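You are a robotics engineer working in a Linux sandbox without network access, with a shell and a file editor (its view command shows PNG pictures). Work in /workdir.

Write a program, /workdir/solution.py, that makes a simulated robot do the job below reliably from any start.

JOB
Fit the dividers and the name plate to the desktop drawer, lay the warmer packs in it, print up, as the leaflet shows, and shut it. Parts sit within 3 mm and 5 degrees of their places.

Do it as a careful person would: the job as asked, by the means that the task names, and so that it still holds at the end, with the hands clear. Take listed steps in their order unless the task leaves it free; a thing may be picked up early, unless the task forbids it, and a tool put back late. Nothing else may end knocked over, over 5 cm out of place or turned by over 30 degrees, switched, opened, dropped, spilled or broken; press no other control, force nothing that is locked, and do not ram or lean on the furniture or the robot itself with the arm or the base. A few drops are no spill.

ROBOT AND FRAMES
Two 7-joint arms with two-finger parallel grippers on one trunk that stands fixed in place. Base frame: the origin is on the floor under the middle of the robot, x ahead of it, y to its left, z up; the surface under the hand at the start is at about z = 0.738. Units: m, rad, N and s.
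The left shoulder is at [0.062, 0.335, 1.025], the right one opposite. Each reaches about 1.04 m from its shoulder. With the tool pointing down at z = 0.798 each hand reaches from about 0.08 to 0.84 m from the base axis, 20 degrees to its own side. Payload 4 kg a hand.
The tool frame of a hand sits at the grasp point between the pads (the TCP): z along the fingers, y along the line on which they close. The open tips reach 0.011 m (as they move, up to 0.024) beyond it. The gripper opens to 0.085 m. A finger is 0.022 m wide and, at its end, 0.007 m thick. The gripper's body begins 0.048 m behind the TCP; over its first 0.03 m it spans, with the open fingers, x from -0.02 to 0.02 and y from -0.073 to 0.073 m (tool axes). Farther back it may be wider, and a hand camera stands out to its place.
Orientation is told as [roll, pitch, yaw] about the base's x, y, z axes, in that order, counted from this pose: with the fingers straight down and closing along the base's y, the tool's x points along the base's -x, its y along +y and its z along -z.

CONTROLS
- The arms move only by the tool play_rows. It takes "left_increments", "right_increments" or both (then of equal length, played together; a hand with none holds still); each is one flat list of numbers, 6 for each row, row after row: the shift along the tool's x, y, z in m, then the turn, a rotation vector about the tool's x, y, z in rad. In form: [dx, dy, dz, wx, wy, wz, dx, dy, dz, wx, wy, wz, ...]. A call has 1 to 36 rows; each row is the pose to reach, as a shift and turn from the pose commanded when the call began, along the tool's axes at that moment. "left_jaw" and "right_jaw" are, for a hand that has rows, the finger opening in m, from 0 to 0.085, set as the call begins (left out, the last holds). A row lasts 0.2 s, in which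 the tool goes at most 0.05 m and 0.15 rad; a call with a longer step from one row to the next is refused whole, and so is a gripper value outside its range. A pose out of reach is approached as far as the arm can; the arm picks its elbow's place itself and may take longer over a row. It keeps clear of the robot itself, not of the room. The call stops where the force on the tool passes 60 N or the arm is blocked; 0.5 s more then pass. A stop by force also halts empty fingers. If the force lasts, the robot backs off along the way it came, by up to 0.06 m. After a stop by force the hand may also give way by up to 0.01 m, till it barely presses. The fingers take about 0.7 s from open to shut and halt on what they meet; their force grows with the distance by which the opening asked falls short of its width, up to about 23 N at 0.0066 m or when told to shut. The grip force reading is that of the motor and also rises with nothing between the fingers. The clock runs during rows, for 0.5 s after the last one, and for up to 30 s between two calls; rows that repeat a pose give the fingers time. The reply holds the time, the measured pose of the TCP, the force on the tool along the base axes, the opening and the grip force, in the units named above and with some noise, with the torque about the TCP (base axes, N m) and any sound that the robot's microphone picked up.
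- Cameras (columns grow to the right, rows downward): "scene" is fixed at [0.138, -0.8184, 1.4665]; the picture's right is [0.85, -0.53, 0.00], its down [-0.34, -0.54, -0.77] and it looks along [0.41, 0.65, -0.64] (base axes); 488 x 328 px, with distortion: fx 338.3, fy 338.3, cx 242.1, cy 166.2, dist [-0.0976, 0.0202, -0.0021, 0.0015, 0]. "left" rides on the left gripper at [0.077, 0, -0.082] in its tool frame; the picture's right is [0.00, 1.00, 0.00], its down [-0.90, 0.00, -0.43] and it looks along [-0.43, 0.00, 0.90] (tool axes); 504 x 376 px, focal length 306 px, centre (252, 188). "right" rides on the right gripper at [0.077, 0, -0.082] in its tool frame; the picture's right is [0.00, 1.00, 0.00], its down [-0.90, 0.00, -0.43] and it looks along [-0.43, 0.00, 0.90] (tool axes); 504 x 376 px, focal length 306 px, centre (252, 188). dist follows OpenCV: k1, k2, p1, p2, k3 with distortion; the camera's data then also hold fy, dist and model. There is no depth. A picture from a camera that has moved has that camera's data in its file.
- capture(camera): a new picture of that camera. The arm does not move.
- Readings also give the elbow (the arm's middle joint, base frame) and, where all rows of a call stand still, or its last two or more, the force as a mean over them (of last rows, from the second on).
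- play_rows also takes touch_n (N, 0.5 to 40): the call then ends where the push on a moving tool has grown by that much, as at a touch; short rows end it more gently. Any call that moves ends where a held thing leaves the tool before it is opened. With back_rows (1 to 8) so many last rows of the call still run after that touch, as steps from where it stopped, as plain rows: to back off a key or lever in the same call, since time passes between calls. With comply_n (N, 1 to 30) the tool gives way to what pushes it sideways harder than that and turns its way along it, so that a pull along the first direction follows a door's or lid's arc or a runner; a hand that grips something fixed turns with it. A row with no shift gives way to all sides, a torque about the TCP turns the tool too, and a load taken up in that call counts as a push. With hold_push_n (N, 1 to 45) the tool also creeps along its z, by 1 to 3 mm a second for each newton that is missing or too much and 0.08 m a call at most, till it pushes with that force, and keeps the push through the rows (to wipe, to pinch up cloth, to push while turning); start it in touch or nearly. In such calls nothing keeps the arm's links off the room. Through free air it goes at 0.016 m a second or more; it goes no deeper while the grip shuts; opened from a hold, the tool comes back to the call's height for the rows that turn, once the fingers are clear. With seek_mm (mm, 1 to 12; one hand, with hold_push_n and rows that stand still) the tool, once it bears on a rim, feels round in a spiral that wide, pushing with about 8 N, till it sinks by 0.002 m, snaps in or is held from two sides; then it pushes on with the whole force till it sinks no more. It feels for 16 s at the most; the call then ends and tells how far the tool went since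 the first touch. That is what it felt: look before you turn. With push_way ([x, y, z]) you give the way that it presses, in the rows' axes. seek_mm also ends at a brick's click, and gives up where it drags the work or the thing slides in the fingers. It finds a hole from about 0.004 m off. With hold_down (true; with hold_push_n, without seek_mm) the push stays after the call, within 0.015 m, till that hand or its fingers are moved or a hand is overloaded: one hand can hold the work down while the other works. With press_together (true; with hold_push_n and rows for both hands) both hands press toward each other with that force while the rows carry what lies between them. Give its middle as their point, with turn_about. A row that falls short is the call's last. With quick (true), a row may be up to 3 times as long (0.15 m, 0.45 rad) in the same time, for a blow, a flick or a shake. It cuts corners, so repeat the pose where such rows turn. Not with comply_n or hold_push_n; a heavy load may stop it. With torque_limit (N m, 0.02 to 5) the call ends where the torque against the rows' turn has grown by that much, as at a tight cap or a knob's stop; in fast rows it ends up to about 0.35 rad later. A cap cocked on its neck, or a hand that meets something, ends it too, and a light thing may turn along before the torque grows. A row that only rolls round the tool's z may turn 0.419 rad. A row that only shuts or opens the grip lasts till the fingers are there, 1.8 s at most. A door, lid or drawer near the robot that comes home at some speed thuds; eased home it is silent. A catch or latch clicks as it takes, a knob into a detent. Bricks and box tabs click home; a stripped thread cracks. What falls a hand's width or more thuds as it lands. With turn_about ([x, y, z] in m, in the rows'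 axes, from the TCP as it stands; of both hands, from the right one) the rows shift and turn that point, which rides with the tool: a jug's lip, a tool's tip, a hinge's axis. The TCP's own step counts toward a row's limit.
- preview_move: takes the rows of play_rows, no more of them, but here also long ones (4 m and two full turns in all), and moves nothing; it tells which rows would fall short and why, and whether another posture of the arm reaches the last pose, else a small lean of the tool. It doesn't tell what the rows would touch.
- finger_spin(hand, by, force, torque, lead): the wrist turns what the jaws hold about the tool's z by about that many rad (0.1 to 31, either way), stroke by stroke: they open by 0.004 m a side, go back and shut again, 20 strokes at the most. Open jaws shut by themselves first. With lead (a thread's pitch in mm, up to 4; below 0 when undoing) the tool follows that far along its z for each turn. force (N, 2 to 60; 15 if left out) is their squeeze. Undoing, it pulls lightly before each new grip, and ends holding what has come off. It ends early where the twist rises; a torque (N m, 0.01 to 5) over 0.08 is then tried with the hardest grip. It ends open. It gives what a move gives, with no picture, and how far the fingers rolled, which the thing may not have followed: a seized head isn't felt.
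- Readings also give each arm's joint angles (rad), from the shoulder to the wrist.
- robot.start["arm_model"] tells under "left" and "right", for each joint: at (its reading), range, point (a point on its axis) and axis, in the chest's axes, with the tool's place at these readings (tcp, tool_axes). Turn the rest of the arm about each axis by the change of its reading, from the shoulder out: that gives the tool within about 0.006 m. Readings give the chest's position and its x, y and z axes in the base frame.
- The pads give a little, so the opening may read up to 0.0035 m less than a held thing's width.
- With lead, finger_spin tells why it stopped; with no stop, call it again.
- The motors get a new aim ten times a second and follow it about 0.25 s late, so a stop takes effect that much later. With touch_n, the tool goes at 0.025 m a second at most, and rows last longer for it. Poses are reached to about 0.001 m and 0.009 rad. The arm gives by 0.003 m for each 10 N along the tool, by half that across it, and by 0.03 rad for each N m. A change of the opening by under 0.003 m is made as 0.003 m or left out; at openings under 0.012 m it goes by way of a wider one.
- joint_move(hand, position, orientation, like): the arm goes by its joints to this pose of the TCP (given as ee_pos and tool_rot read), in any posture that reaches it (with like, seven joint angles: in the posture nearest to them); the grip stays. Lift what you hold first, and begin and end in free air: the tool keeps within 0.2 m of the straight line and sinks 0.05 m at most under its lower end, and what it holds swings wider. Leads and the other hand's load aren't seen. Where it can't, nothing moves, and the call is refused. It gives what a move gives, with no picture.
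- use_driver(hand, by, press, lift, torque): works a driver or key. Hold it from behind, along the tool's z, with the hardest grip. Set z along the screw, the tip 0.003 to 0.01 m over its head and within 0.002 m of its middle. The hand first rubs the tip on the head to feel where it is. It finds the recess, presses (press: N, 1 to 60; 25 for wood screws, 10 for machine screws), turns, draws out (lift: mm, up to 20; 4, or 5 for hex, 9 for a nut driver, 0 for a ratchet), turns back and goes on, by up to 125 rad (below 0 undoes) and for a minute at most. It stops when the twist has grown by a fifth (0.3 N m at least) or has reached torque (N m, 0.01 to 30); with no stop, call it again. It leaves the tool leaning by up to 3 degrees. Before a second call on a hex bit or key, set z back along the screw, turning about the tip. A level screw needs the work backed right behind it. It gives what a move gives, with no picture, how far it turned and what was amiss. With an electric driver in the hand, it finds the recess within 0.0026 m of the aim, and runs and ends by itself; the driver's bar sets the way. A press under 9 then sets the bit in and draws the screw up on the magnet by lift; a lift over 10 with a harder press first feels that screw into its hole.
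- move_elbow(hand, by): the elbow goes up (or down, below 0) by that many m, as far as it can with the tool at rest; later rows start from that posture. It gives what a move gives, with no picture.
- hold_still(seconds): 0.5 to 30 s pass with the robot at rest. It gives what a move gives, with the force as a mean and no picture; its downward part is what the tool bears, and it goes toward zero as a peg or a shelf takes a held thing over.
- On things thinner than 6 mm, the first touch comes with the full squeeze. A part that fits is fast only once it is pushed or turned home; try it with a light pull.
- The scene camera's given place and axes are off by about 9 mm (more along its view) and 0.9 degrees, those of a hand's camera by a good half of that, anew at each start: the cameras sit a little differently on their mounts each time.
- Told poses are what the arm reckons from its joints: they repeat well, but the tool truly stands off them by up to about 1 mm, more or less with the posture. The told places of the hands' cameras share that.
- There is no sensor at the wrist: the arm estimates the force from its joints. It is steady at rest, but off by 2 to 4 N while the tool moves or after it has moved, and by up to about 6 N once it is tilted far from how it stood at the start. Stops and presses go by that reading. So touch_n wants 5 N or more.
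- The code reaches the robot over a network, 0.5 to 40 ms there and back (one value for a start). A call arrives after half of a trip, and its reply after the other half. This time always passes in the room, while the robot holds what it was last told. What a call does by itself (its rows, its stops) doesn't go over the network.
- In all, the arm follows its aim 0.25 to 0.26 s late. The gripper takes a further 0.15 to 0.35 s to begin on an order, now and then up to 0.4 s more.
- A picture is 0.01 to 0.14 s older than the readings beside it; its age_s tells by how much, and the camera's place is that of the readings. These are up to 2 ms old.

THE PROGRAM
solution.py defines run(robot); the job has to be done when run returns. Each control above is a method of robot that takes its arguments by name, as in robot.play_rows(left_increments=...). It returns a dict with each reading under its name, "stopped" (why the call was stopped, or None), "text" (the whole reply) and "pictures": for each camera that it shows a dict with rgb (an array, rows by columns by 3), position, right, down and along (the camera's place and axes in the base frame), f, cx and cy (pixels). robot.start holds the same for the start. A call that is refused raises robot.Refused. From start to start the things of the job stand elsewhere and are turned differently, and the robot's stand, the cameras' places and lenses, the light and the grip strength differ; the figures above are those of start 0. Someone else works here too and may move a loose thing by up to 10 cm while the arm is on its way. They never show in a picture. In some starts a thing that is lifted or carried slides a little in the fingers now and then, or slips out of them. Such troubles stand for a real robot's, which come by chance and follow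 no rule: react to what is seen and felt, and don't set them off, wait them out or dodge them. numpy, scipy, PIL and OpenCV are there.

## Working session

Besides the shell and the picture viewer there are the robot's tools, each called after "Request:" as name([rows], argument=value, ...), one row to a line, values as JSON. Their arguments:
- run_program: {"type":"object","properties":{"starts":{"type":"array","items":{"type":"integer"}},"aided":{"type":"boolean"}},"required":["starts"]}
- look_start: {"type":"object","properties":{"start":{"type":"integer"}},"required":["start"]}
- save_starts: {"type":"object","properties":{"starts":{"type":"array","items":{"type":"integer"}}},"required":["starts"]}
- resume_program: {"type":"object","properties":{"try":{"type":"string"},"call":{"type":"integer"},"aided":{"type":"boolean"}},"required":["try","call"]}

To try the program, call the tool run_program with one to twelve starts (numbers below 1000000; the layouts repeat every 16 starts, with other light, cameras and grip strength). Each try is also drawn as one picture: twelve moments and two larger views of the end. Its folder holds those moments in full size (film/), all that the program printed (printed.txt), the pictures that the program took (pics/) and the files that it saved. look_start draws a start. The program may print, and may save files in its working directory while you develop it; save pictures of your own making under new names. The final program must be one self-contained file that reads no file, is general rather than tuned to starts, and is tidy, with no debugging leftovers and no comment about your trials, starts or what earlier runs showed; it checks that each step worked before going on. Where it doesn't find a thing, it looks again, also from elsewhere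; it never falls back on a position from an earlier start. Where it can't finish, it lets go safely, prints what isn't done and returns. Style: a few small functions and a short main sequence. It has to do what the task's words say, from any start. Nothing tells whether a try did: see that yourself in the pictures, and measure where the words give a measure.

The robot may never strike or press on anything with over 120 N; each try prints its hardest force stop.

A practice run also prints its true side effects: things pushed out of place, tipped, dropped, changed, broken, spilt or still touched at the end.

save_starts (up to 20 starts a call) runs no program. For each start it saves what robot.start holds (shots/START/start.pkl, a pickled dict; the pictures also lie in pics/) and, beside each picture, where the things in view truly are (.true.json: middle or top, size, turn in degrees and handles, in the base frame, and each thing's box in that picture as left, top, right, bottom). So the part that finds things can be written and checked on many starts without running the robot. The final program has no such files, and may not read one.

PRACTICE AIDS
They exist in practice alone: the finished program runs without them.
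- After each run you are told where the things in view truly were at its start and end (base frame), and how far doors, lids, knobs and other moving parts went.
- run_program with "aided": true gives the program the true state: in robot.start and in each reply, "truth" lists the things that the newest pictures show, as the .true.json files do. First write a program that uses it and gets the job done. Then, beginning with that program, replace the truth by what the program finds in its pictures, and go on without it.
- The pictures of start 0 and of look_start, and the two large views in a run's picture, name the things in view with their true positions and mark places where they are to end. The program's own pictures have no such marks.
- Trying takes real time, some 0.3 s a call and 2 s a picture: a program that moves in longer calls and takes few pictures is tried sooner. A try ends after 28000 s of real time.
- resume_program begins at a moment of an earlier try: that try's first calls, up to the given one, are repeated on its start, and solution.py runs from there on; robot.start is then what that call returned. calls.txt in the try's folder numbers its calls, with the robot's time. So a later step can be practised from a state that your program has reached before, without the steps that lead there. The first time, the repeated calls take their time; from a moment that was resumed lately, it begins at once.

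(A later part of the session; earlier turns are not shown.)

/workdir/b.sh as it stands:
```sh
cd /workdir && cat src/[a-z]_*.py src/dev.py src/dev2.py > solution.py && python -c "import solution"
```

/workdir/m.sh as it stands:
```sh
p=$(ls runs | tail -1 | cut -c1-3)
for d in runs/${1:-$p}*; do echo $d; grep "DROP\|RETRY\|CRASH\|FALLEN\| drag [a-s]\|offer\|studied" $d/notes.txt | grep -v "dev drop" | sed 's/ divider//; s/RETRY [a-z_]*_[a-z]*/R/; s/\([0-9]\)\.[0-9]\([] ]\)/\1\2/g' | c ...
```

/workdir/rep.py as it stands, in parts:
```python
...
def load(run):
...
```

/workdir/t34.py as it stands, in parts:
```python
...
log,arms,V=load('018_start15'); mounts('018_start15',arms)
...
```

```bash
cd /workdir && sh m.sh; python - <<'E'
import pickle,glob
for p in sorted(glob.glob('runs/037*/log.pkl')):
    L=pickle.load(open(p,'rb'))
    for i,(n,kw,r,st) in enumerate(L):
        if n=='joint_move': print(i,kw['hand'],r['time'],r['stopped'],r[kw['hand']+'_joint angles'],r[kw['hand']+'_ee_pos'])
E
```

```text
runs/037_start51
201 DROP rise 0.08748
219 FALLEN name plate 0.3191 [162 379 89 -219 -221 1390]
219 R the name plate is not to be seen
234 FALLEN name plate 0.3424 [159 383 73 -18 -22 1413]
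234 R the name plate is not to be seen
249 FALLEN name plate 0.2815 [154 389 73 -248 -251 1391]
249 R the name plate is not to be seen
264 FALLEN name plate 0.3939 [153 389 66 -280 -306 1385]
264 R the name plate is not to be seen
280 FALLEN name plate 0.4611 [157 389 67 -403 -545 1302]
280 R the name plate is not to be seen
295 FALLEN name plate 0.4406 [157 391 57 -168 -331 1399]
295 R the name plate is not to be seen
310 FALLEN name plate 0.4183 [165 391 50 -456 -540 1361]
310 R the name plate is not to be seen
037_start51 calls 318 placed 4 worst short divider [1.4 0.7 1.1] yaw 1 tilt 0 open 0.2000
runs/037_start52
202 DROP rise 0.07471
223 FALLEN name plate 0.9949 [190 331 -9 1407 827 827]
239 R it slipped out of the fingers
254 FALLEN name plate 0.9892 [-43 -36 1 1464 -670 -670]
254 drag name plate [-43 -36 1 1464 -670 -670] [-33 -48 1 1570 0 -0]
259 R the fingers cannot get at the name plate
280 FALLEN name plate 0.9765 [-34 -47 1 1569 -50 -50]
280 drag name plate [-34 -47 1 1569 -50 -50] [-33 -39 1 1569 -50 -50]
285 R the fingers cannot get at the name plate
304 FALLEN name plate 0.9872 [-34 -40 1 1570 -47 -47]
304 drag name plate [-34 -40 1 1570 -47 -47] [-34 -32 1 1570 -47 -47]
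309 R the fingers cannot get at the name plate
328 FALLEN name plate 0.9594 [-33 -32 1 1570 -47 -47]
336 R the name plate is not in the fingers
356 FALLEN name plate 0.9748 [-19 -33 1 1571 -14 -14]
376 offer [500 -0 950 446 3 -4] (0.326 0.707 0.351 1.87 -1.48 1.36 2.51)
378 R the name plate is not where it was
037_start52 calls 391 placed 4 worst short divider [-13.8  -3.2  28.1] yaw 9 tilt 17 open 0.2000
runs/037_start53
187 DROP rise 0.08775
205 FALLEN name plate 0.9856 [134 293 -6 1163 -1271 -1168]
221 offer [440 100 955 409 -236 -1024] (0.108 1.02 -0.054 1.04 -0.623 1.99 -0.656)
233 R the left hand meets something
275 FALLEN name plate 0.721 [-111 -122 43 283 -347 -1555]
282 R the name plate is not in the fingers
303 FALLEN name plate 0.6239 [-113 -119 34 78 -108 -1573]
303 R the name plate is not to be seen
321 FALLEN name plate 0.6987 [-114 -125 12 37 -93 -1585]
321 R the name plate is not to be seen
337 FALLEN name plate 0.6324 [-111 -131 19 193 479 -1418]
337 R the name plate is not to be seen
357 FALLEN name plate 0.6724 [-107 -133 23 178 493 -1491]
357 R the name plate is not to be seen
373 FALLEN name plate 0.75 [-106 -132 17 42 417 -1616]
373 R the fingers cannot get at the name plate
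037_start53 calls 384 placed 5 worst name plate [1.1 0.3 0.1] yaw 1 tilt 0 open 0.2000
runs/037_start54
61 R it slipped out of the fingers
81 FALLEN long 0.9533 [13 197 33 1248 -800 -575]
96 offer [500 -0 963 450 -0 -1] (-0.531 1.11 -1.17 1.64 -0.236 0.604 0.037)
178 R it slipped out of the fingers
198 FALLEN short 0.9665 [6 359 3 1567 -109 -109]
214 offer [499 -0 964 446 0 -1] (-0.557 1.18 -1.27 1.64 -0.033 0.588 -0.129)
298 DROP rise 0.07794
316 FALLEN name plate 0.9408 [160 393 7 2 3 1471]
037_start54 calls 360 placed 5 worst long divider [-0.4  1.5  0.1] yaw 0 tilt 0 open 0.0000
1 left 7.1 None [-0.278, 0.255, 0.003, 1.632, -0.003, 1.255, 0.283] [0.45, 0.4401, 1.0249]
2 right 14.2 None [-0.291, 0.257, -0.016, 1.628, 0.003, 1.257, 0.272] [0.4499, -0.4401, 1.0249]
177 left 315.2 None [-0.307, 0.257, -0.037, 1.634, 0.009, 1.251, 0.269] [0.45, 0.4398, 1.0243]
1 left 7.0 None [-0.286, 0.257, -0.01, 1.63, 0.002, 1.255, 0.278] [0.4503, 0.4395, 1.0245]
2 right 14.4 None [-0.274, 0.257, 0.002, 1.628, 0.002, 1.258, 0.278] [0.4499, -0.4395, 1.0248]
1 left 7.1 None [-0.257, 0.255, 0.033, 1.63, -0.012, 1.257, 0.291] [0.4498, 0.441, 1.0253]
2 right 14.0 None [-0.297, 0.257, -0.021, 1.63, 0.003, 1.257, 0.272] [0.4497, -0.4402, 1.0244]
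231 left 419.6 None [-0.283, 0.257, -0.005, 1.63, 0.0, 1.257, 0.281] [0.4498, 0.4403, 1.0246]
375 left 751.5 None [-0.288, 0.253, -0.01, 1.634, 0.002, 1.253, 0.279] [0.4494, 0.4402, 1.0249]
1 left 7.0 None [-0.264, 0.258, 0.019, 1.628, -0.005, 1.258, 0.284] [0.45, 0.4401, 1.0246]
2 right 14.2 None [-0.309, 0.257, -0.035, 1.63, 0.005, 1.255, 0.271] [0.4499, -0.44, 1.0249]
274 left 534.1 None [-0.279, 0.257, -0.002, 1.628, 0.002, 1.258, 0.278] [0.4497, 0.4399, 1.0247]
359 right 695.5 None [-0.281, 0.255, -0.003, 1.632, 0.002, 1.253, 0.278] [0.45, -0.44, 1.0247]
```

```bash
cd /workdir && sh b.sh && wc -l src/*.py && cat src/a_geometry.py src/b_vision.py
```

```text
  268 src/a_geometry.py
  317 src/b_vision.py
  182 src/c_arm.py
  138 src/d_job.py
   31 src/dev.py
   77 src/dev2.py
  166 src/e_take.py
  268 src/f_parts.py
  117 src/g_packs.py
   66 src/z_main.py
 1630 total
"""Fits the dividers and the name plate to the desktop drawer, fills it with the warmer packs and shuts it.

The order is the leaflet's: long divider, short dividers, foot packs (back row), hand packs (front row),
name plate, shut. Things are measured by fitting models of their edges to the hand cameras' pictures.
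Poses are 4 x 4 matrices in the base frame; lengths are in m, angles in rad.
"""
import collections
import contextlib
import functools
import itertools

import cv2
import numpy as np
from scipy.optimize import least_squares
from scipy.spatial.transform import Rotation

PI = np.pi


class Trouble(Exception):
    """A step could not be done."""


class OutOfReach(Trouble):
    """A hand stopped short of its aim without having met anything."""


class NoRoom(Trouble):
    """The fingers cannot get at a thing."""


# ---------------------------------------------------------------- poses

def shift(x=0.0, y=0.0, z=0.0):
    pose = np.eye(4)
    pose[:3, 3] = x, y, z
    return pose


def turn(x=0.0, y=0.0, z=0.0):
    pose = np.eye(4)
    pose[:3, :3] = Rotation.from_rotvec([x, y, z]).as_matrix()
    return pose


def from_six(six):
    """The pose, or poses, of a shift and a rotation vector."""
    six = np.asarray(six, float)
    pose = np.zeros(six.shape[:-1] + (4, 4))
    pose[..., :3, :3], pose[..., :3, 3], pose[..., 3, 3] = Rotation.from_rotvec(six[..., 3:]).as_matrix(), six[..., :3], 1
    return pose


def to_six(pose):
    return np.r_[pose[:3, 3], Rotation.from_matrix(pose[:3, :3]).as_rotvec()]


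def between(a, b):
    """Pose b in the axes of pose a."""
    return np.linalg.solve(a, b)


def apply(pose, points):
    return np.asarray(points) @ pose[:3, :3].T + pose[:3, 3]


def heading(pose):
    return np.arctan2(pose[1, 0], pose[0, 0])


def wrap(angle):
    return (angle + PI) % (2 * PI) - PI


def level(pose):
    return shift(*pose[:3, 3]) @ turn(z=heading(pose))


def at_height(pose, z):
    return shift(z=z - pose[2, 3]) @ pose


def gap(a, b):
    return np.linalg.norm(a[:2, 3] - b[:2, 3])


def span(reach, step):
    return np.arange(-round(reach / step), round(reach / step) + 1) * step


# ---------------------------------------------------------------- shapes

def box(x0, x1, y0, y1, z0, z1):
    return np.sort([[x0, y0, z0], [x1, y1, z1]], axis=0)


def box_edges(groups, step):
    """Points and directions along the real edges of a body made of boxes; each group is of one material."""
    boxes = np.array([b for group in groups for b in group])
    material = np.array([i + 1 for i, group in enumerate(groups) for _ in group])
    points, directions = [], []
    for (low, high), axis, corner in itertools.product(boxes, range(3), ((0, 0), (0, 1), (1, 0), (1, 1))):
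        count = max(1, round((high[axis] - low[axis]) / step))
        across = [k for k in range(3) if k != axis]
        share = np.zeros((count, 3))
        share[:, axis], share[:, across] = (np.arange(count) + 0.5) / count, corner
        line = low + share * (high - low)
        around = []
        for side in ((1, 1), (1, -1), (-1, -1), (-1, 1)):
            probe = (line + 2e-5 * np.array(side) @ np.eye(3)[across])[:, None]
            around.append((((probe > boxes[:, 0]) & (probe < boxes[:, 1])).all(2) * material).max(1))
        a, b, c, d = around
        real = ~((a == b) & (c == d) | (a == d) & (b == c)) & (np.min(around, 0) == 0)
        points += list(line[real])
        directions += [np.eye(3)[axis]] * real.sum()
    return np.array(points), np.array(directions)


def line_edges(lines, count):
    """Points and directions along lines that are given by their corners."""
    starts, sides = np.vstack([line[:-1] for line in lines]), np.vstack([np.diff(line, axis=0) for line in lines])
    points = starts + np.linspace(0.1, 0.9, count)[:, None, None] * sides
    return points.reshape(-1, 3), np.tile(sides / np.linalg.norm(sides, axis=1, keepdims=True), (count, 1))


class Shape:
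    """Solid boxes, which hide what is behind them, and points on the edges that show in a picture."""

    def __init__(self, *groups, step=0.003, edges=None):
        self.boxes = np.array([b for group in groups for b in group])
        self.half = self.boxes[:, 1].max(0)
        self.step = step
        self.points, self.directions = box_edges(groups, step) if edges is None else edges


class Thing:
    def __init__(self, name, shape, pose):
        self.name, self.shape, self.pose = name, shape, pose


def placed(things):
    """The boxes of things that stand square to their frame."""
    return [np.sort(apply(thing.pose, b), 0) for thing in things for b in thing.shape.boxes]


def inside(points, things):
    """Whether any of the points lies within one of the things."""
    for thing in things:
        own, boxes = apply(np.linalg.inv(thing.pose), points)[:, None], thing.shape.boxes
        boxes = boxes[((own.max(0) > boxes[:, 0]) & (own.min(0) < boxes[:, 1])).all(1)]
        if ((own > boxes[:, 0]) & (own < boxes[:, 1])).all(2).any():
            return True
    return False


NO_EDGES = (np.zeros((0, 3)), np.zeros((0, 3)))

# The drawer's frame: origin in the middle of its floor, x toward its back, z up.
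INNER_X, INNER_Y, WALL, WALL_TOP = 0.0953, 0.1803, 0.0068, 0.034
FRONT_X, FRONT_TOP, GUIDE_TOP = -0.114, 0.0535, 0.031
GUIDES_Y = (-0.09, 0.0, 0.09)
HOLDER_Y, HOLDER_FLOOR, HOLDER_TOP = -0.120, 0.009, 0.030
HANDLE_X, HANDLE_Z, HANDLE_BAR = -0.134, 0.018, 0.008
TABLE_Z, TRAVEL, CASE_X, CASE_TOP = -0.017, 0.200, 0.098, 0.055


def drawer_shape(*parts):
    x, y = INNER_X, INNER_Y
    body, guides = [box(-x, x, -y, y, -0.005, 0)], []
    holder = [box(-0.1205, FRONT_X, HOLDER_Y - 0.034, HOLDER_Y + 0.034, 0.004, HOLDER_FLOOR)]
    for s in (1, -1):
        body += [box(-x - WALL, x + WALL, s * y, s * (y + WALL), -0.005, WALL_TOP),
                 box(s * x, s * (x + WALL), -y, y, -0.005, WALL_TOP)]
        for near, far in ((0.0024, 0.0059), (-0.0024, -0.0059)):
            guides += [box(near, far, s * y, s * (y - 0.0045), 0, GUIDE_TOP)]
            guides += [box(s * x, s * (x - 0.0045), g + near, g + far, 0, GUIDE_TOP) for g in GUIDES_Y]
        holder += [box(-0.1205, -0.1187, HOLDER_Y + s * 0.034, HOLDER_Y + s * 0.0265, 0.004, HOLDER_TOP),
                   box(-0.1187, FRONT_X, HOLDER_Y + s * 0.034, HOLDER_Y + s * 0.031, 0.004, HOLDER_TOP)]
    return Shape(body, [box(FRONT_X, -x - WALL, -0.1975, 0.1975, -0.013, FRONT_TOP)], guides + placed(parts), holder)


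def divider_boxes(length, slots, side):
    """A divider about its middle, with flared slots of half its height in its upper (1) or lower (-1) side."""
    boxes = [box(-length / 2, length / 2, -0.002, 0.002, 0, -side * 0.016)]
    for gap, low, high in ((0.0024, 0, 0.0135), (0.004, 0.0135, 0.016)):
        cuts = [-length / 2] + [s + d for s in slots for d in (-gap, gap)] + [length / 2]
        boxes += [box(a, b, -0.002, 0.002, side * low, side * high) for a, b in zip(cuts[::2], cuts[1::2])]
    return boxes


def pack_shape():
    """A pack about its middle, x toward the top of its print. It is measured by the printed diamond."""
    corners = np.array([(1, 0, 0), (0, 1, 0), (-1, 0, 0), (0, -1, 0), (1, 0, 0)]) * (0.0191, 0.0232, 0) + DIAMOND
    return Shape([box(-0.043, 0.043, -0.028, 0.028, -0.01, 0.01)], step=0.0015, edges=line_edges([corners], 17))


def pads_shape():
    """The edges of the wide open fingers that the hand's own camera sees well, in the tool's frame."""
    flank = [(0.011, 0.0497, -0.002), (0.011, 0.0497, -0.0262), (0.011, 0.0444, -0.0262), (0.011, 0.0444, 0.01)]
    rubber = [(0.008, 0.043, 0.0115), (-0.011, 0.043, 0.0115), (-0.011, 0.043, -0.0262)]
    return Shape([box(-0.011, 0.011, s * 0.043, s * 0.0497, -0.0262, 0.0115) for s in (1, -1)], step=0.0005,
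                 edges=line_edges([np.multiply(line, (1, s, 1)) for line in (flank, rubber) for s in (1, -1)], 36))


def tray_boxes():
    """A tray about the middle of its foot."""
    x, y, rim = 0.1925, 0.09, 0.005
    return [box(-x, x, -y, y, 0, TRAY_FLOOR)] + [b for s in (1, -1) for b in (
        box(-x, x, s * y, s * (y - rim), 0, 0.01), box(s * x, s * (x - rim), -y, y, 0, 0.01))]


TRAY_FLOOR = 0.006
DIAMOND = np.array([0.0023, 0, 0.01])
DRAWER = drawer_shape()
CASE = Shape([box(0, 0.215, -0.2, 0.2, CASE_TOP - 0.0095, CASE_TOP)]
             + [box(0, 0.215, s * 0.2, s * 0.1905, TABLE_Z, CASE_TOP) for s in (1, -1)])
LONG = Shape(divider_boxes(0.359, GUIDES_Y, 1), step=0.002)
SHORT = Shape(divider_boxes(0.189, [0.0], -1), step=0.002)
PLATE = Shape([box(-0.03, 0.03, -0.0015, 0.0015, -0.018, 0.018)], step=0.001)
PACK = pack_shape()
PADS = pads_shape()
TABLE = Shape([box(-1, 1, -1, 1, TABLE_Z - 0.3, TABLE_Z - 0.001), box(FRONT_X, CASE_X, -0.187, 0.187, TABLE_Z, -0.001),
               box(CASE_X, 0.313, -0.2, 0.2, TABLE_Z, CASE_TOP - 0.001)], edges=NO_EDGES)        # with the hollows of the unit filled
FLOORS = (TABLE_Z, TABLE_Z + TRAY_FLOOR, 0, 0.02, 0.032, WALL_TOP, CASE_TOP)                    # where a part can lie flat

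# The stands of the divider tray, in the tray's frame.
STANDS = [Thing("long divider", LONG, shift(0, -0.06, 0.022))] + [
    Thing("short divider", SHORT, shift(-0.08, y, 0.022)) for y in (-0.025, 0.01, 0.045)] + [
    Thing("name plate", PLATE, shift(0.07, 0.03, 0.024) @ turn(z=PI / 2))]
FULL_TRAY = Shape(tray_boxes(), placed(STANDS))
BLOCKS = {LONG: (0.125, 0.139), SHORT: (0.0545, 0.0685), PLATE: (0, 0.02)}
TRAY = Shape(tray_boxes() + [np.sort(apply(stand.pose, box(*BLOCKS[stand.shape], 0.0025, 0.0075, -0.018, -0.005) * (x, y, 1)), 0)
                             for stand in STANDS for x in (1, -1) for y in (1, -1)])

# Where things go, in the drawer's frame.
DIVIDER_SEATS = [Thing("long divider", LONG, shift(0, 0, 0.016) @ turn(z=PI / 2))] + [
    Thing("short divider", SHORT, shift(0, y, 0.016)) for y in GUIDES_Y[::-1]]
PACK_SEATS = [Thing(name, PACK, shift(x, y, 0.01)) for name, x in (("foot warmer pack", 0.0485), ("hand warmer pack", -0.0485))
              for y in (0.1355, 0.045, -0.045, -0.1355)]
PLATE_SEAT = Thing("name plate", PLATE, shift(-0.1163, HOLDER_Y, HOLDER_FLOOR + 0.018) @ turn(z=PI / 2))
DIVIDED_DRAWER = drawer_shape(*DIVIDER_SEATS)


def tip_reach(opening):
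    """How far the fingertips reach beyond the TCP."""
    return np.sqrt(0.0571 ** 2 - (opening / 2 - 0.0053) ** 2) - 0.0327


@functools.cache
def hand_points(opening):
    """Points on the fingers, the gripper's body and its camera, in the tool's frame."""
    inner, tip = opening / 2, tip_reach(opening)
    profile = np.array([(0, 7), (4, 8), (8, 11), (13, 13), (22, 13), (30, 14), (37, 21), (43, 26), (54, 32)]) / 1000
    fingers = [(x * (0.011 + back / 4), side * (inner + share * thick), tip - back) for back, thick in profile
               for x in span(1, 1 / 3) for side in (1, -1) for share in (0, 0.3, 0.65, 1)]
    body = [(x, y, z) for x, z, half in ((-0.02, -0.048, 0.073), (0.02, -0.048, 0.073), (-0.04, -0.08, 0.04), (0.095, -0.07, 0.045))
            for y in np.linspace(-half, half, 7)]
    return np.array(fingers + body)


def hand_shape(opening):
    inner, tip = opening / 2, tip_reach(opening)
    fingers = [b for s in (1, -1) for b in (
        box(-0.014, 0.014, s * (inner - 0.002), s * (inner + 0.016), tip - 0.04, tip + 0.003),
        box(-0.022, 0.022, s * (inner - 0.002), s * 0.075, -0.07, tip - 0.034))]
    return Shape(fingers + [box(-0.04, 0.04, -0.06, 0.06, -0.3, -0.05)], edges=NO_EDGES)


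# ---------------------------------------------------------------- seeing

BINS = 12                                       # directions that edges are sorted into
ON_TABLE = (0.01, 0.01, 0.005, 0, 0, 0.05)      # how far a fit may shift and turn a thing, by its own axes
ANY_WAY = (0.01, 0.01, 0.01, 0.02, 0.02, 0.05)
LYING = (0.01, 0.01, 0.03, 0.02, 0.02, 0.05)
TUMBLED = (0.01, 0.01, 0.01, 0.1, 0.1, 0.1)
SLIDING = (0.005, 0.005, 0.0003, 0, 0, 0.02)
ALONG_X = (0.005, 0, 0, 0, 0, 0)
IN_STAND = (0, 0.004, 0.0005, 0.05, 0, 0.04)
FLAT = (0.01, 0.0002, 0.01, 0.002, 0.1, 0.001)
IN_SEAT = (0.0005, 0.0005, 0.002, 0.02, 0.01, 0.002)
IN_HAND = (0.005, 0.0005, 0.005, 0.01, 0.05, 0.005)
FIXED = (0,) * 6


def find_edges(light):
    """For each direction, how surely (0 to 1) an edge runs that way through each pixel."""
    smooth = cv2.GaussianBlur(light, (0, 0), 0.7)
    gx, gy = (cv2.Sobel(smooth, cv2.CV_32F, *order) / 8 for order in ((1, 0), (0, 1)))
    xx, yy, xy = (cv2.GaussianBlur(p.sum(2), (0, 0), 0.7) for p in (gx * gx, gy * gy, gx * gy))
    strength = np.hypot(xx - yy, 2 * xy) ** 0.75
    across = np.arctan2(2 * xy, xx - yy) / 2
    return np.array([strength / (strength + 0.03 ** 1.5) * np.sin(across - k * PI / BINS) ** 16 for k in range(BINS)])


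class View:
    """A picture of a hand's camera. The arm holds the corrections to the camera's told place."""

    def __init__(self, picture, arm, hands):
        self.arm, self.hands = arm, hands
        self.told = shift(*picture["position"])
        self.told[:3, :3] = Rotation.from_matrix(
            np.array([picture["right"], picture["down"], picture["along"]]).T).as_matrix()
        self.focal, self.centre = picture["f"], np.array([picture["cx"], picture["cy"]]) - 0.5
        rgb = np.asarray(picture["rgb"], np.float32)
        self.rgb = cv2.GaussianBlur(rgb * np.float32(140 / np.percentile(rgb, 80)), (0, 0), 0.6)
        self.size = np.array(rgb.shape[1::-1])

    @property
    def pose(self):
        return self.arm.base @ self.told @ self.arm.mount

    def pixels(self, seen):
        """Pixels of points that are given in the camera's axes."""
        return seen[..., :2] / np.maximum(seen[..., 2:], 1e-3) * self.focal + self.centre

    def project(self, points):
        return self.pixels(apply(np.linalg.inv(self.pose), points))

    def on_plane(self, pixels, z):
        """Where the rays through these pixels meet the level plane at height z."""
        rays = np.c_[(np.atleast_2d(pixels) - self.centre) / self.focal, np.ones(len(np.atleast_2d(pixels)))]
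        rays, eye = rays @ self.pose[:3, :3].T, self.pose[:3, 3]
        return eye + rays * (z - eye[2]) / np.minimum(rays[:, 2:], -1e-3)

    def frames(self, pixels, margin=6):
        return ((pixels > margin) & (pixels < self.size - 1 - margin)).all(-1)

    def shows(self, points, things):
        """Which points lie in the picture and behind none of the things."""
        shown = self.frames(self.project(points))
        for thing in things:
            back = np.linalg.inv(thing.pose)
            start = apply(back, points[shown])[:, None]
            ray = apply(back, self.pose[:3, 3]) - start + 1e-12
            a = (thing.shape.boxes[:, 0] + 1e-5 - start) / ray
            b = (thing.shape.boxes[:, 1] - 1e-5 - start) / ray
            enter, leave = np.minimum(a, b).max(2), np.maximum(a, b).min(2)
            shown[shown] = ~((leave > np.maximum(enter, 0)) & (enter < 1)).any(1)
        return shown

    def sample(self, pixels):
        grid = pixels.reshape(len(pixels), -1, 2).astype(np.float32)
        colours = cv2.remap(self.rgb, grid, None, cv2.INTER_CUBIC, borderMode=cv2.BORDER_REPLICATE)
        return colours.reshape(pixels.shape[:-1] + (3,))

    def edges(self):
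        return find_edges(np.log(self.rgb + 30))

    def keep_changes(self, earlier, z):
        """Wipes out the edges that an earlier view from the same place had too."""
        pixels = np.stack(np.meshgrid(*map(np.arange, self.size)), -1)
        old = np.log(abs(earlier.sample(earlier.project(self.on_plane(pixels.reshape(-1, 2), z)).reshape(pixels.shape))) + 30)
        new = np.log(self.rgb + 30)
        fresh = np.minimum(self.edges, find_edges(new - old))
        new, old = (cv2.GaussianBlur(light, (0, 0), 1) for light in (new - np.median(new - old, (0, 1)), old))
        change = np.maximum(new - cv2.dilate(old, None), cv2.erode(old, None) - new).max(2)
        self.edges = fresh * np.clip(cv2.dilate(cv2.blur(change, (3, 3)), np.ones((7, 7))) / 0.06 - 0.5, 0, 1)

    def edge_maps(self, slack):
        """The edges, widened by slack pixels. The border stands for all that is out of the picture."""
        disc = cv2.getStructuringElement(cv2.MORPH_ELLIPSE, (2 * slack + 1,) * 2)
        maps = np.array([cv2.GaussianBlur(cv2.dilate(edges, disc), (0, 0), 0.3 + slack / 2) for edges in self.edges])
        maps[:, [0, -1]] = maps[:, :, [0, -1]] = 0.2
        return maps


def outline(view, thing, others):
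    """The thing's edge points that show in the view: their numbers, pixels and directions there."""
    points = apply(thing.pose, thing.shape.points)
    index = np.flatnonzero(view.shows(points, [] if thing.shape is PADS else [thing, *others, *view.hands.values()]))
    pixels = view.project(points[index])
    run = view.project(points[index] + thing.shape.step * thing.shape.directions[index] @ thing.pose[:3, :3].T)
    return index, pixels, run - pixels


def match_edges(view, thing, others, reach):
    """Looks across the thing's edges for edges in the picture, within reach pixels.

    Gives the model's points, the pixels found, the normals there and weights (0 where none was found).
    """
    index, pixels, run = outline(view, thing, others)
    length = np.linalg.norm(run, axis=1, keepdims=True) + 1e-9
    along = run / length
    normal = along[:, ::-1] * [1, -1]
    aside = abs(normal @ pixels.T - (normal * pixels).sum(1, keepdims=True))
    ahead = abs(along @ pixels.T - (along * pixels).sum(1, keepdims=True))
    alone = ~((aside > 0.7) & (aside < 2.2) & (ahead < 0.6 * length) & (abs(along @ along.T) > 0.9)).any(1)
    index, pixels, along, normal = index[alone], pixels[alone], along[alone], normal[alone]
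    if not len(index):
        return np.zeros((0, 3)), pixels, normal, np.zeros(0)
    offsets = span(reach + 1.5, 0.5)
    grid = (pixels[:, None, None] + offsets[:, None, None] * normal[:, None, None]
            + span(2, 1)[:, None] * along[:, None, None])
    profile = view.sample(grid).mean(2)
    slope = np.linalg.norm(profile[:, 4:] - profile[:, :-4], axis=2)
    if thing.shape is PACK:                     # only the step into the dark diamond counts, in linear light
        light = 70 * (np.maximum(profile.max(2), 0) / 160) ** 2.5
        slope = light[:, :-4] - light[:, 4:]
    before, here, after, offsets = slope[:, :-2], slope[:, 1:-1], slope[:, 2:], offsets[3:-3]
    merit = ((here >= before) & (here > after)) * np.minimum(here, 40) * np.exp(-0.5 * (offsets / reach) ** 2)
    best = np.arange(len(index)), merit.argmax(1)
    found = merit[best] > 5
    fine = 0.25 * (before - after)[best] / np.minimum((before - 2 * here + after)[best], -1e-6)
    offset = np.where(found, offsets[best[1]] + fine, 0)
    return thing.shape.points[index], pixels + offset[:, None] * normal, normal, found * np.minimum(here[best] / 20, 1)


def edge_equations(view, pose, points, found, normal):
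    """The misfit in pixels, and how it changes with the thing's pose."""
    relative = between(view.pose, pose)
    seen = apply(relative, points)
    pull = view.focal / seen[:, 2:] * np.c_[normal, -(normal * seen[:, :2]).sum(1) / seen[:, 2]] @ relative[:3, :3]
    return ((view.pixels(seen) - found) * normal).sum(1), np.c_[pull, np.cross(points, pull)]


def fit(thing, views, freedom, others=(), reaches=(4, 2.5, 1.5)):
    """Moves the thing till its edges lie on the pictures'. Gives the share of its edges in view that were found."""
    moved = np.zeros(6)
    for reach in reaches:
        matches = [match_edges(view, thing, others, reach) for view in views]
        weight = np.concatenate([m[3] for m in matches])
        if len(weight) < 12:
            return 0.0
        for tolerance in np.geomspace(reach, reach / 4, 5):
            parts = [edge_equations(view, thing.pose, *m[:3]) for view, m in zip(views, matches)]
            misfit, slopes = np.concatenate([p[0] for p in parts]), np.vstack([p[1] for p in parts]) * freedom
            weighted = slopes.T * (weight ** 2 / (1 + (misfit / tolerance) ** 2))
            step = -np.linalg.solve(weighted @ slopes + np.eye(6), weighted @ misfit + moved)
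            moved += step
            thing.pose = thing.pose @ from_six(step * freedom)
    return float(np.mean((weight > 0) & (abs(misfit) < 1)))


def scan(thing, view, poses, slack, others=(), count=160):
    """For each of many poses, how well (0 to 1) the thing's edges would lie on edges of the picture."""
    maps = view.edge_maps(slack)
    index, pixels, run = outline(view, thing, others)
    if not len(index):
        return np.zeros(len(poses))
    cell, crowd = np.unique(pixels // 6 @ [1, 1000], return_inverse=True, return_counts=True)[1:]
    worth = np.cumsum(np.minimum(np.linalg.norm(run, axis=1), 12 / crowd[cell]))
    index = index[np.searchsorted(worth, (np.arange(count) + 0.5) / count * worth[-1])]
    points = thing.shape.points[index]
    ends = np.c_[np.r_[points, points + 0.002 * thing.shape.directions[index]], np.ones(2 * count)].T
    scores = []
    for chunk in np.array_split(np.linalg.inv(view.pose) @ poses, 1 + len(poses) // 1000):
        x, y, z = (chunk[:, :3].reshape(-1, 4) @ ends).astype(np.float32).reshape(len(chunk), 3, -1).swapaxes(0, 1)
        zoom = float(view.focal) / np.maximum(z, 1e-3)
        (u, u_next), (v, v_next) = np.split(x * zoom, 2, 1), np.split(y * zoom, 2, 1)
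        direction = np.rint(np.arctan2(v_next - v, u_next - u) * (BINS / PI)).astype(int) % BINS
        column, row = (np.clip(np.rint(w + float(middle)), 0, int(size) - 1).astype(int)
                       for w, middle, size in zip((u, v), view.centre, view.size))
        scores.append(maps[direction, row, column].mean(1))
    return np.concatenate(scores)


def search(thing, views, extent, freedom, others=()):
    """Seeks the thing within extent (shifts and turns, by its own axes), from coarse to fine, then fits it.

    Gives the share of its edges that were found.
    """
    extent, random = np.array(extent, float), np.random.default_rng(0)
    pixel = min(np.linalg.norm(between(view.pose, thing.pose)[:3, 3]) / view.focal for view in views)
    half = thing.shape.half
    unit = pixel / np.r_[1, 1, 1, np.sqrt(half @ half - half ** 2)] * (extent > 0)
    slack = 2
    while np.prod(1 + 2 * np.round(extent / (2 * slack * unit + 1e-9))) > 150000:
        slack += 1
    axes = [span(reach, 2 * slack * step + 1e-9) for reach, step in zip(extent, unit)]
    trials = np.stack(np.meshgrid(*axes), -1).reshape(-1, 6)
    while True:
        poses = thing.pose @ from_six(trials)
        scores = sum(scan(thing, view, poses, slack, others, 120 if len(poses) > 9000 else 300) for view in views)
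        order = np.argsort(0.01 * len(views) * ((trials / (extent + 1e-9)) ** 4).sum(1) - scores)
        if slack == 0:
            break
        kept = trials[order[:30 * slack]]
        trials = np.r_[kept, np.resize(kept, (4000, 6)) + random.normal(0, 0.7 * slack, (4000, 6)) * unit]
        slack = slack * 2 // 3
    thing.pose = poses[order[0]]
    return fit(thing, views, freedom, others, (7, 4, 2, 1.5) if thing.shape is PACK else (2.5, 1.5, 1.5))


def align_ends(part, views, reach, others=()):
    """Shifts a part along its length, of which only its ends and slots tell, till these lie on edges."""
    offsets, merit = span(reach, 0.00025), 0
    for view in views:
        index, pixels, run = outline(view, part, others)
        across = part.shape.directions[index, 0] == 0
        if across.any():
            length = np.linalg.norm(run[across], axis=1) + 1e-9
            normal = run[across, ::-1] * [1, -1] / length[:, None]
            spots = view.project(apply(part.pose, part.shape.points[index[across]] + offsets[:, None, None] * [1, 0, 0]))
            step = np.linalg.norm(view.sample(spots + 0.7 * normal) - view.sample(spots - 0.7 * normal), axis=2)
            merit = merit + step ** 2 / (step ** 2 + 12 ** 2) @ length
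    part.pose = part.pose @ shift(offsets[np.argmax((merit + 1) * (1 - 0.3 * (offsets / reach) ** 2))])


def calibrate(arm, drawer, views, others):
    """Finds the drawer's pose and how the camera sits on its mount, from views of the drawer past the open fingers.

    Gives the share of the edges that agree with the result.
    """
    extent, tool = (0.025, 0.025, 0.02, 0, 0, 0.04), views[0].hands[arm.side].pose
    pads = Thing("pads", PADS, tool)
    search(pads, views[:1], extent, ANY_WAY)
    arm.mount = arm.mount @ between(views[0].pose, tool) @ between(pads.pose, views[0].pose)
    search(drawer, views, extent, ON_TABLE, others)
    sightings = [(view, drawer, 1) for view in views] + [(view, Thing("pads", PADS, view.hands[arm.side].pose), 2) for view in views]
    start, guess = drawer.pose, np.r_[to_six(arm.mount), np.zeros(4)]

    def misfit(guess):
        arm.mount, drawer.pose = from_six(guess[:6]), start @ shift(*guess[6:9]) @ turn(z=guess[9])
        return np.concatenate([((view.project(apply(thing.pose, points)) - found) * normal).sum(1) * weight * trust
                               for (view, thing, trust), (points, found, normal, weight) in zip(sightings, matches)])

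    for reach in (4, 3, 2, 1.5):
        matches = [match_edges(view, thing, others, reach) for view, thing, _ in sightings]
        guess = least_squares(misfit, guess, loss="soft_l1", x_scale=0.01).x
    left_over = misfit(guess)
    return np.mean((left_over != 0) & (abs(left_over) < 2))


def print_at(view, pose, xs, ys):
    """The colours on a grid over a pack's top."""
    grid = np.stack(np.meshgrid(xs, ys, [PACK.half[2]], indexing="ij"), -1)[:, :, 0]
    return view.sample(view.project(apply(pose, grid)))


def read_print(pack, view):
    """Tells the pack's kind by its colour, and its ends apart by the dark and light bands printed near them."""
    def bands(pose):
        light = np.log(print_at(view, pose, (-0.0305, -0.0278, 0.0278, 0.0305), span(0.02, 0.001)).sum(2).mean(1) + 30)
        return light @ [1, -1, -1, 1]

    pack.pose = max((pack.pose, pack.pose @ shift(2 * DIAMOND[0]) @ turn(z=PI)), key=bands)
    red, green, _ = np.median(print_at(view, pack.pose, (-0.016, -0.012, 0.016, 0.02), (-0.02, -0.016, 0.016, 0.02)), (0, 1))
    pack.name = "foot warmer pack" if red > green else "hand warmer pack"


def diamonds(view, z):
    """How much each pixel looks like the middle of a pack's purple diamond that lies at about height z."""
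    size = 0.01 * view.focal / (view.pose[2, 3] - z)
    tint = np.float32(np.log(view.rgb + 25) @ [1, -2, 1])
    return cv2.GaussianBlur(tint, (0, 0), size) - cv2.GaussianBlur(tint, (0, 0), 2 * size)


def find_packs(view, z):
    """The packs in the view whose tops are at about height z."""
    purple, packs = diamonds(view, z), []
    for row, column in np.argwhere((purple == cv2.dilate(purple, np.ones((41, 41)))) & (purple > 0.06)):
        pack = Thing("pack", PACK, shift(*view.on_plane((column, row), z)[0]) @ shift(*-DIAMOND))
        if view.frames(np.array([column, row]), 16) and (
                search(pack, [view], (0.008, 0.008, 0, 0, 0, PI / 2), LYING) > 0.6 or purple[row, column] > 0.1):
            read_print(pack, view)
            packs.append(pack)
    return packs


@functools.cache
def lettering():
    """The name on the plate, at four pixels to the millimetre."""
    sheet = np.zeros((48, 184), np.float32)
    for letter, left, right in zip("WARMERS", (4, 30, 55, 80, 111, 135, 161), (36, 55, 80, 111, 133, 160, 179)):
        glyph = cv2.putText(np.zeros((120, 140), np.uint8), letter, (10, 100), cv2.FONT_HERSHEY_TRIPLEX, 4, 255, 7)
        x, y, w, h = cv2.boundingRect(glyph)
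        sheet[12:36, left:right] -= cv2.resize(glyph[y:y + h, x:x + w], (right - left, 24), interpolation=cv2.INTER_AREA)
    return cv2.GaussianBlur(sheet, (0, 0), 2)


def read_name(view, pose):
    """How well (up to 1) the name shows, upright and within 2 mm of where it would be on a plate in this pose."""
    side = np.sign(between(pose, view.pose)[1, 3])
    z, x = np.meshgrid(-span(0.008, 0.00025), -side * span(0.025, 0.00025), indexing="ij")
    face = view.sample(view.project(apply(pose, np.stack([x, np.full_like(x, side * PLATE.half[1]), z], -1))))
    return float(cv2.matchTemplate(face[:, :, 1].copy(), lettering(), cv2.TM_CCOEFF_NORMED).max())


def likeness(part, pose, view, others):
    """How well the view shows the part in this pose, with its slots or its name the right way up."""
    edges = scan(Thing(part.name, part.shape, pose), view, pose[None], 0, others, 600)[0]
    return (edges + read_name(view, pose)) / 2 if part.shape is PLATE else edges
```

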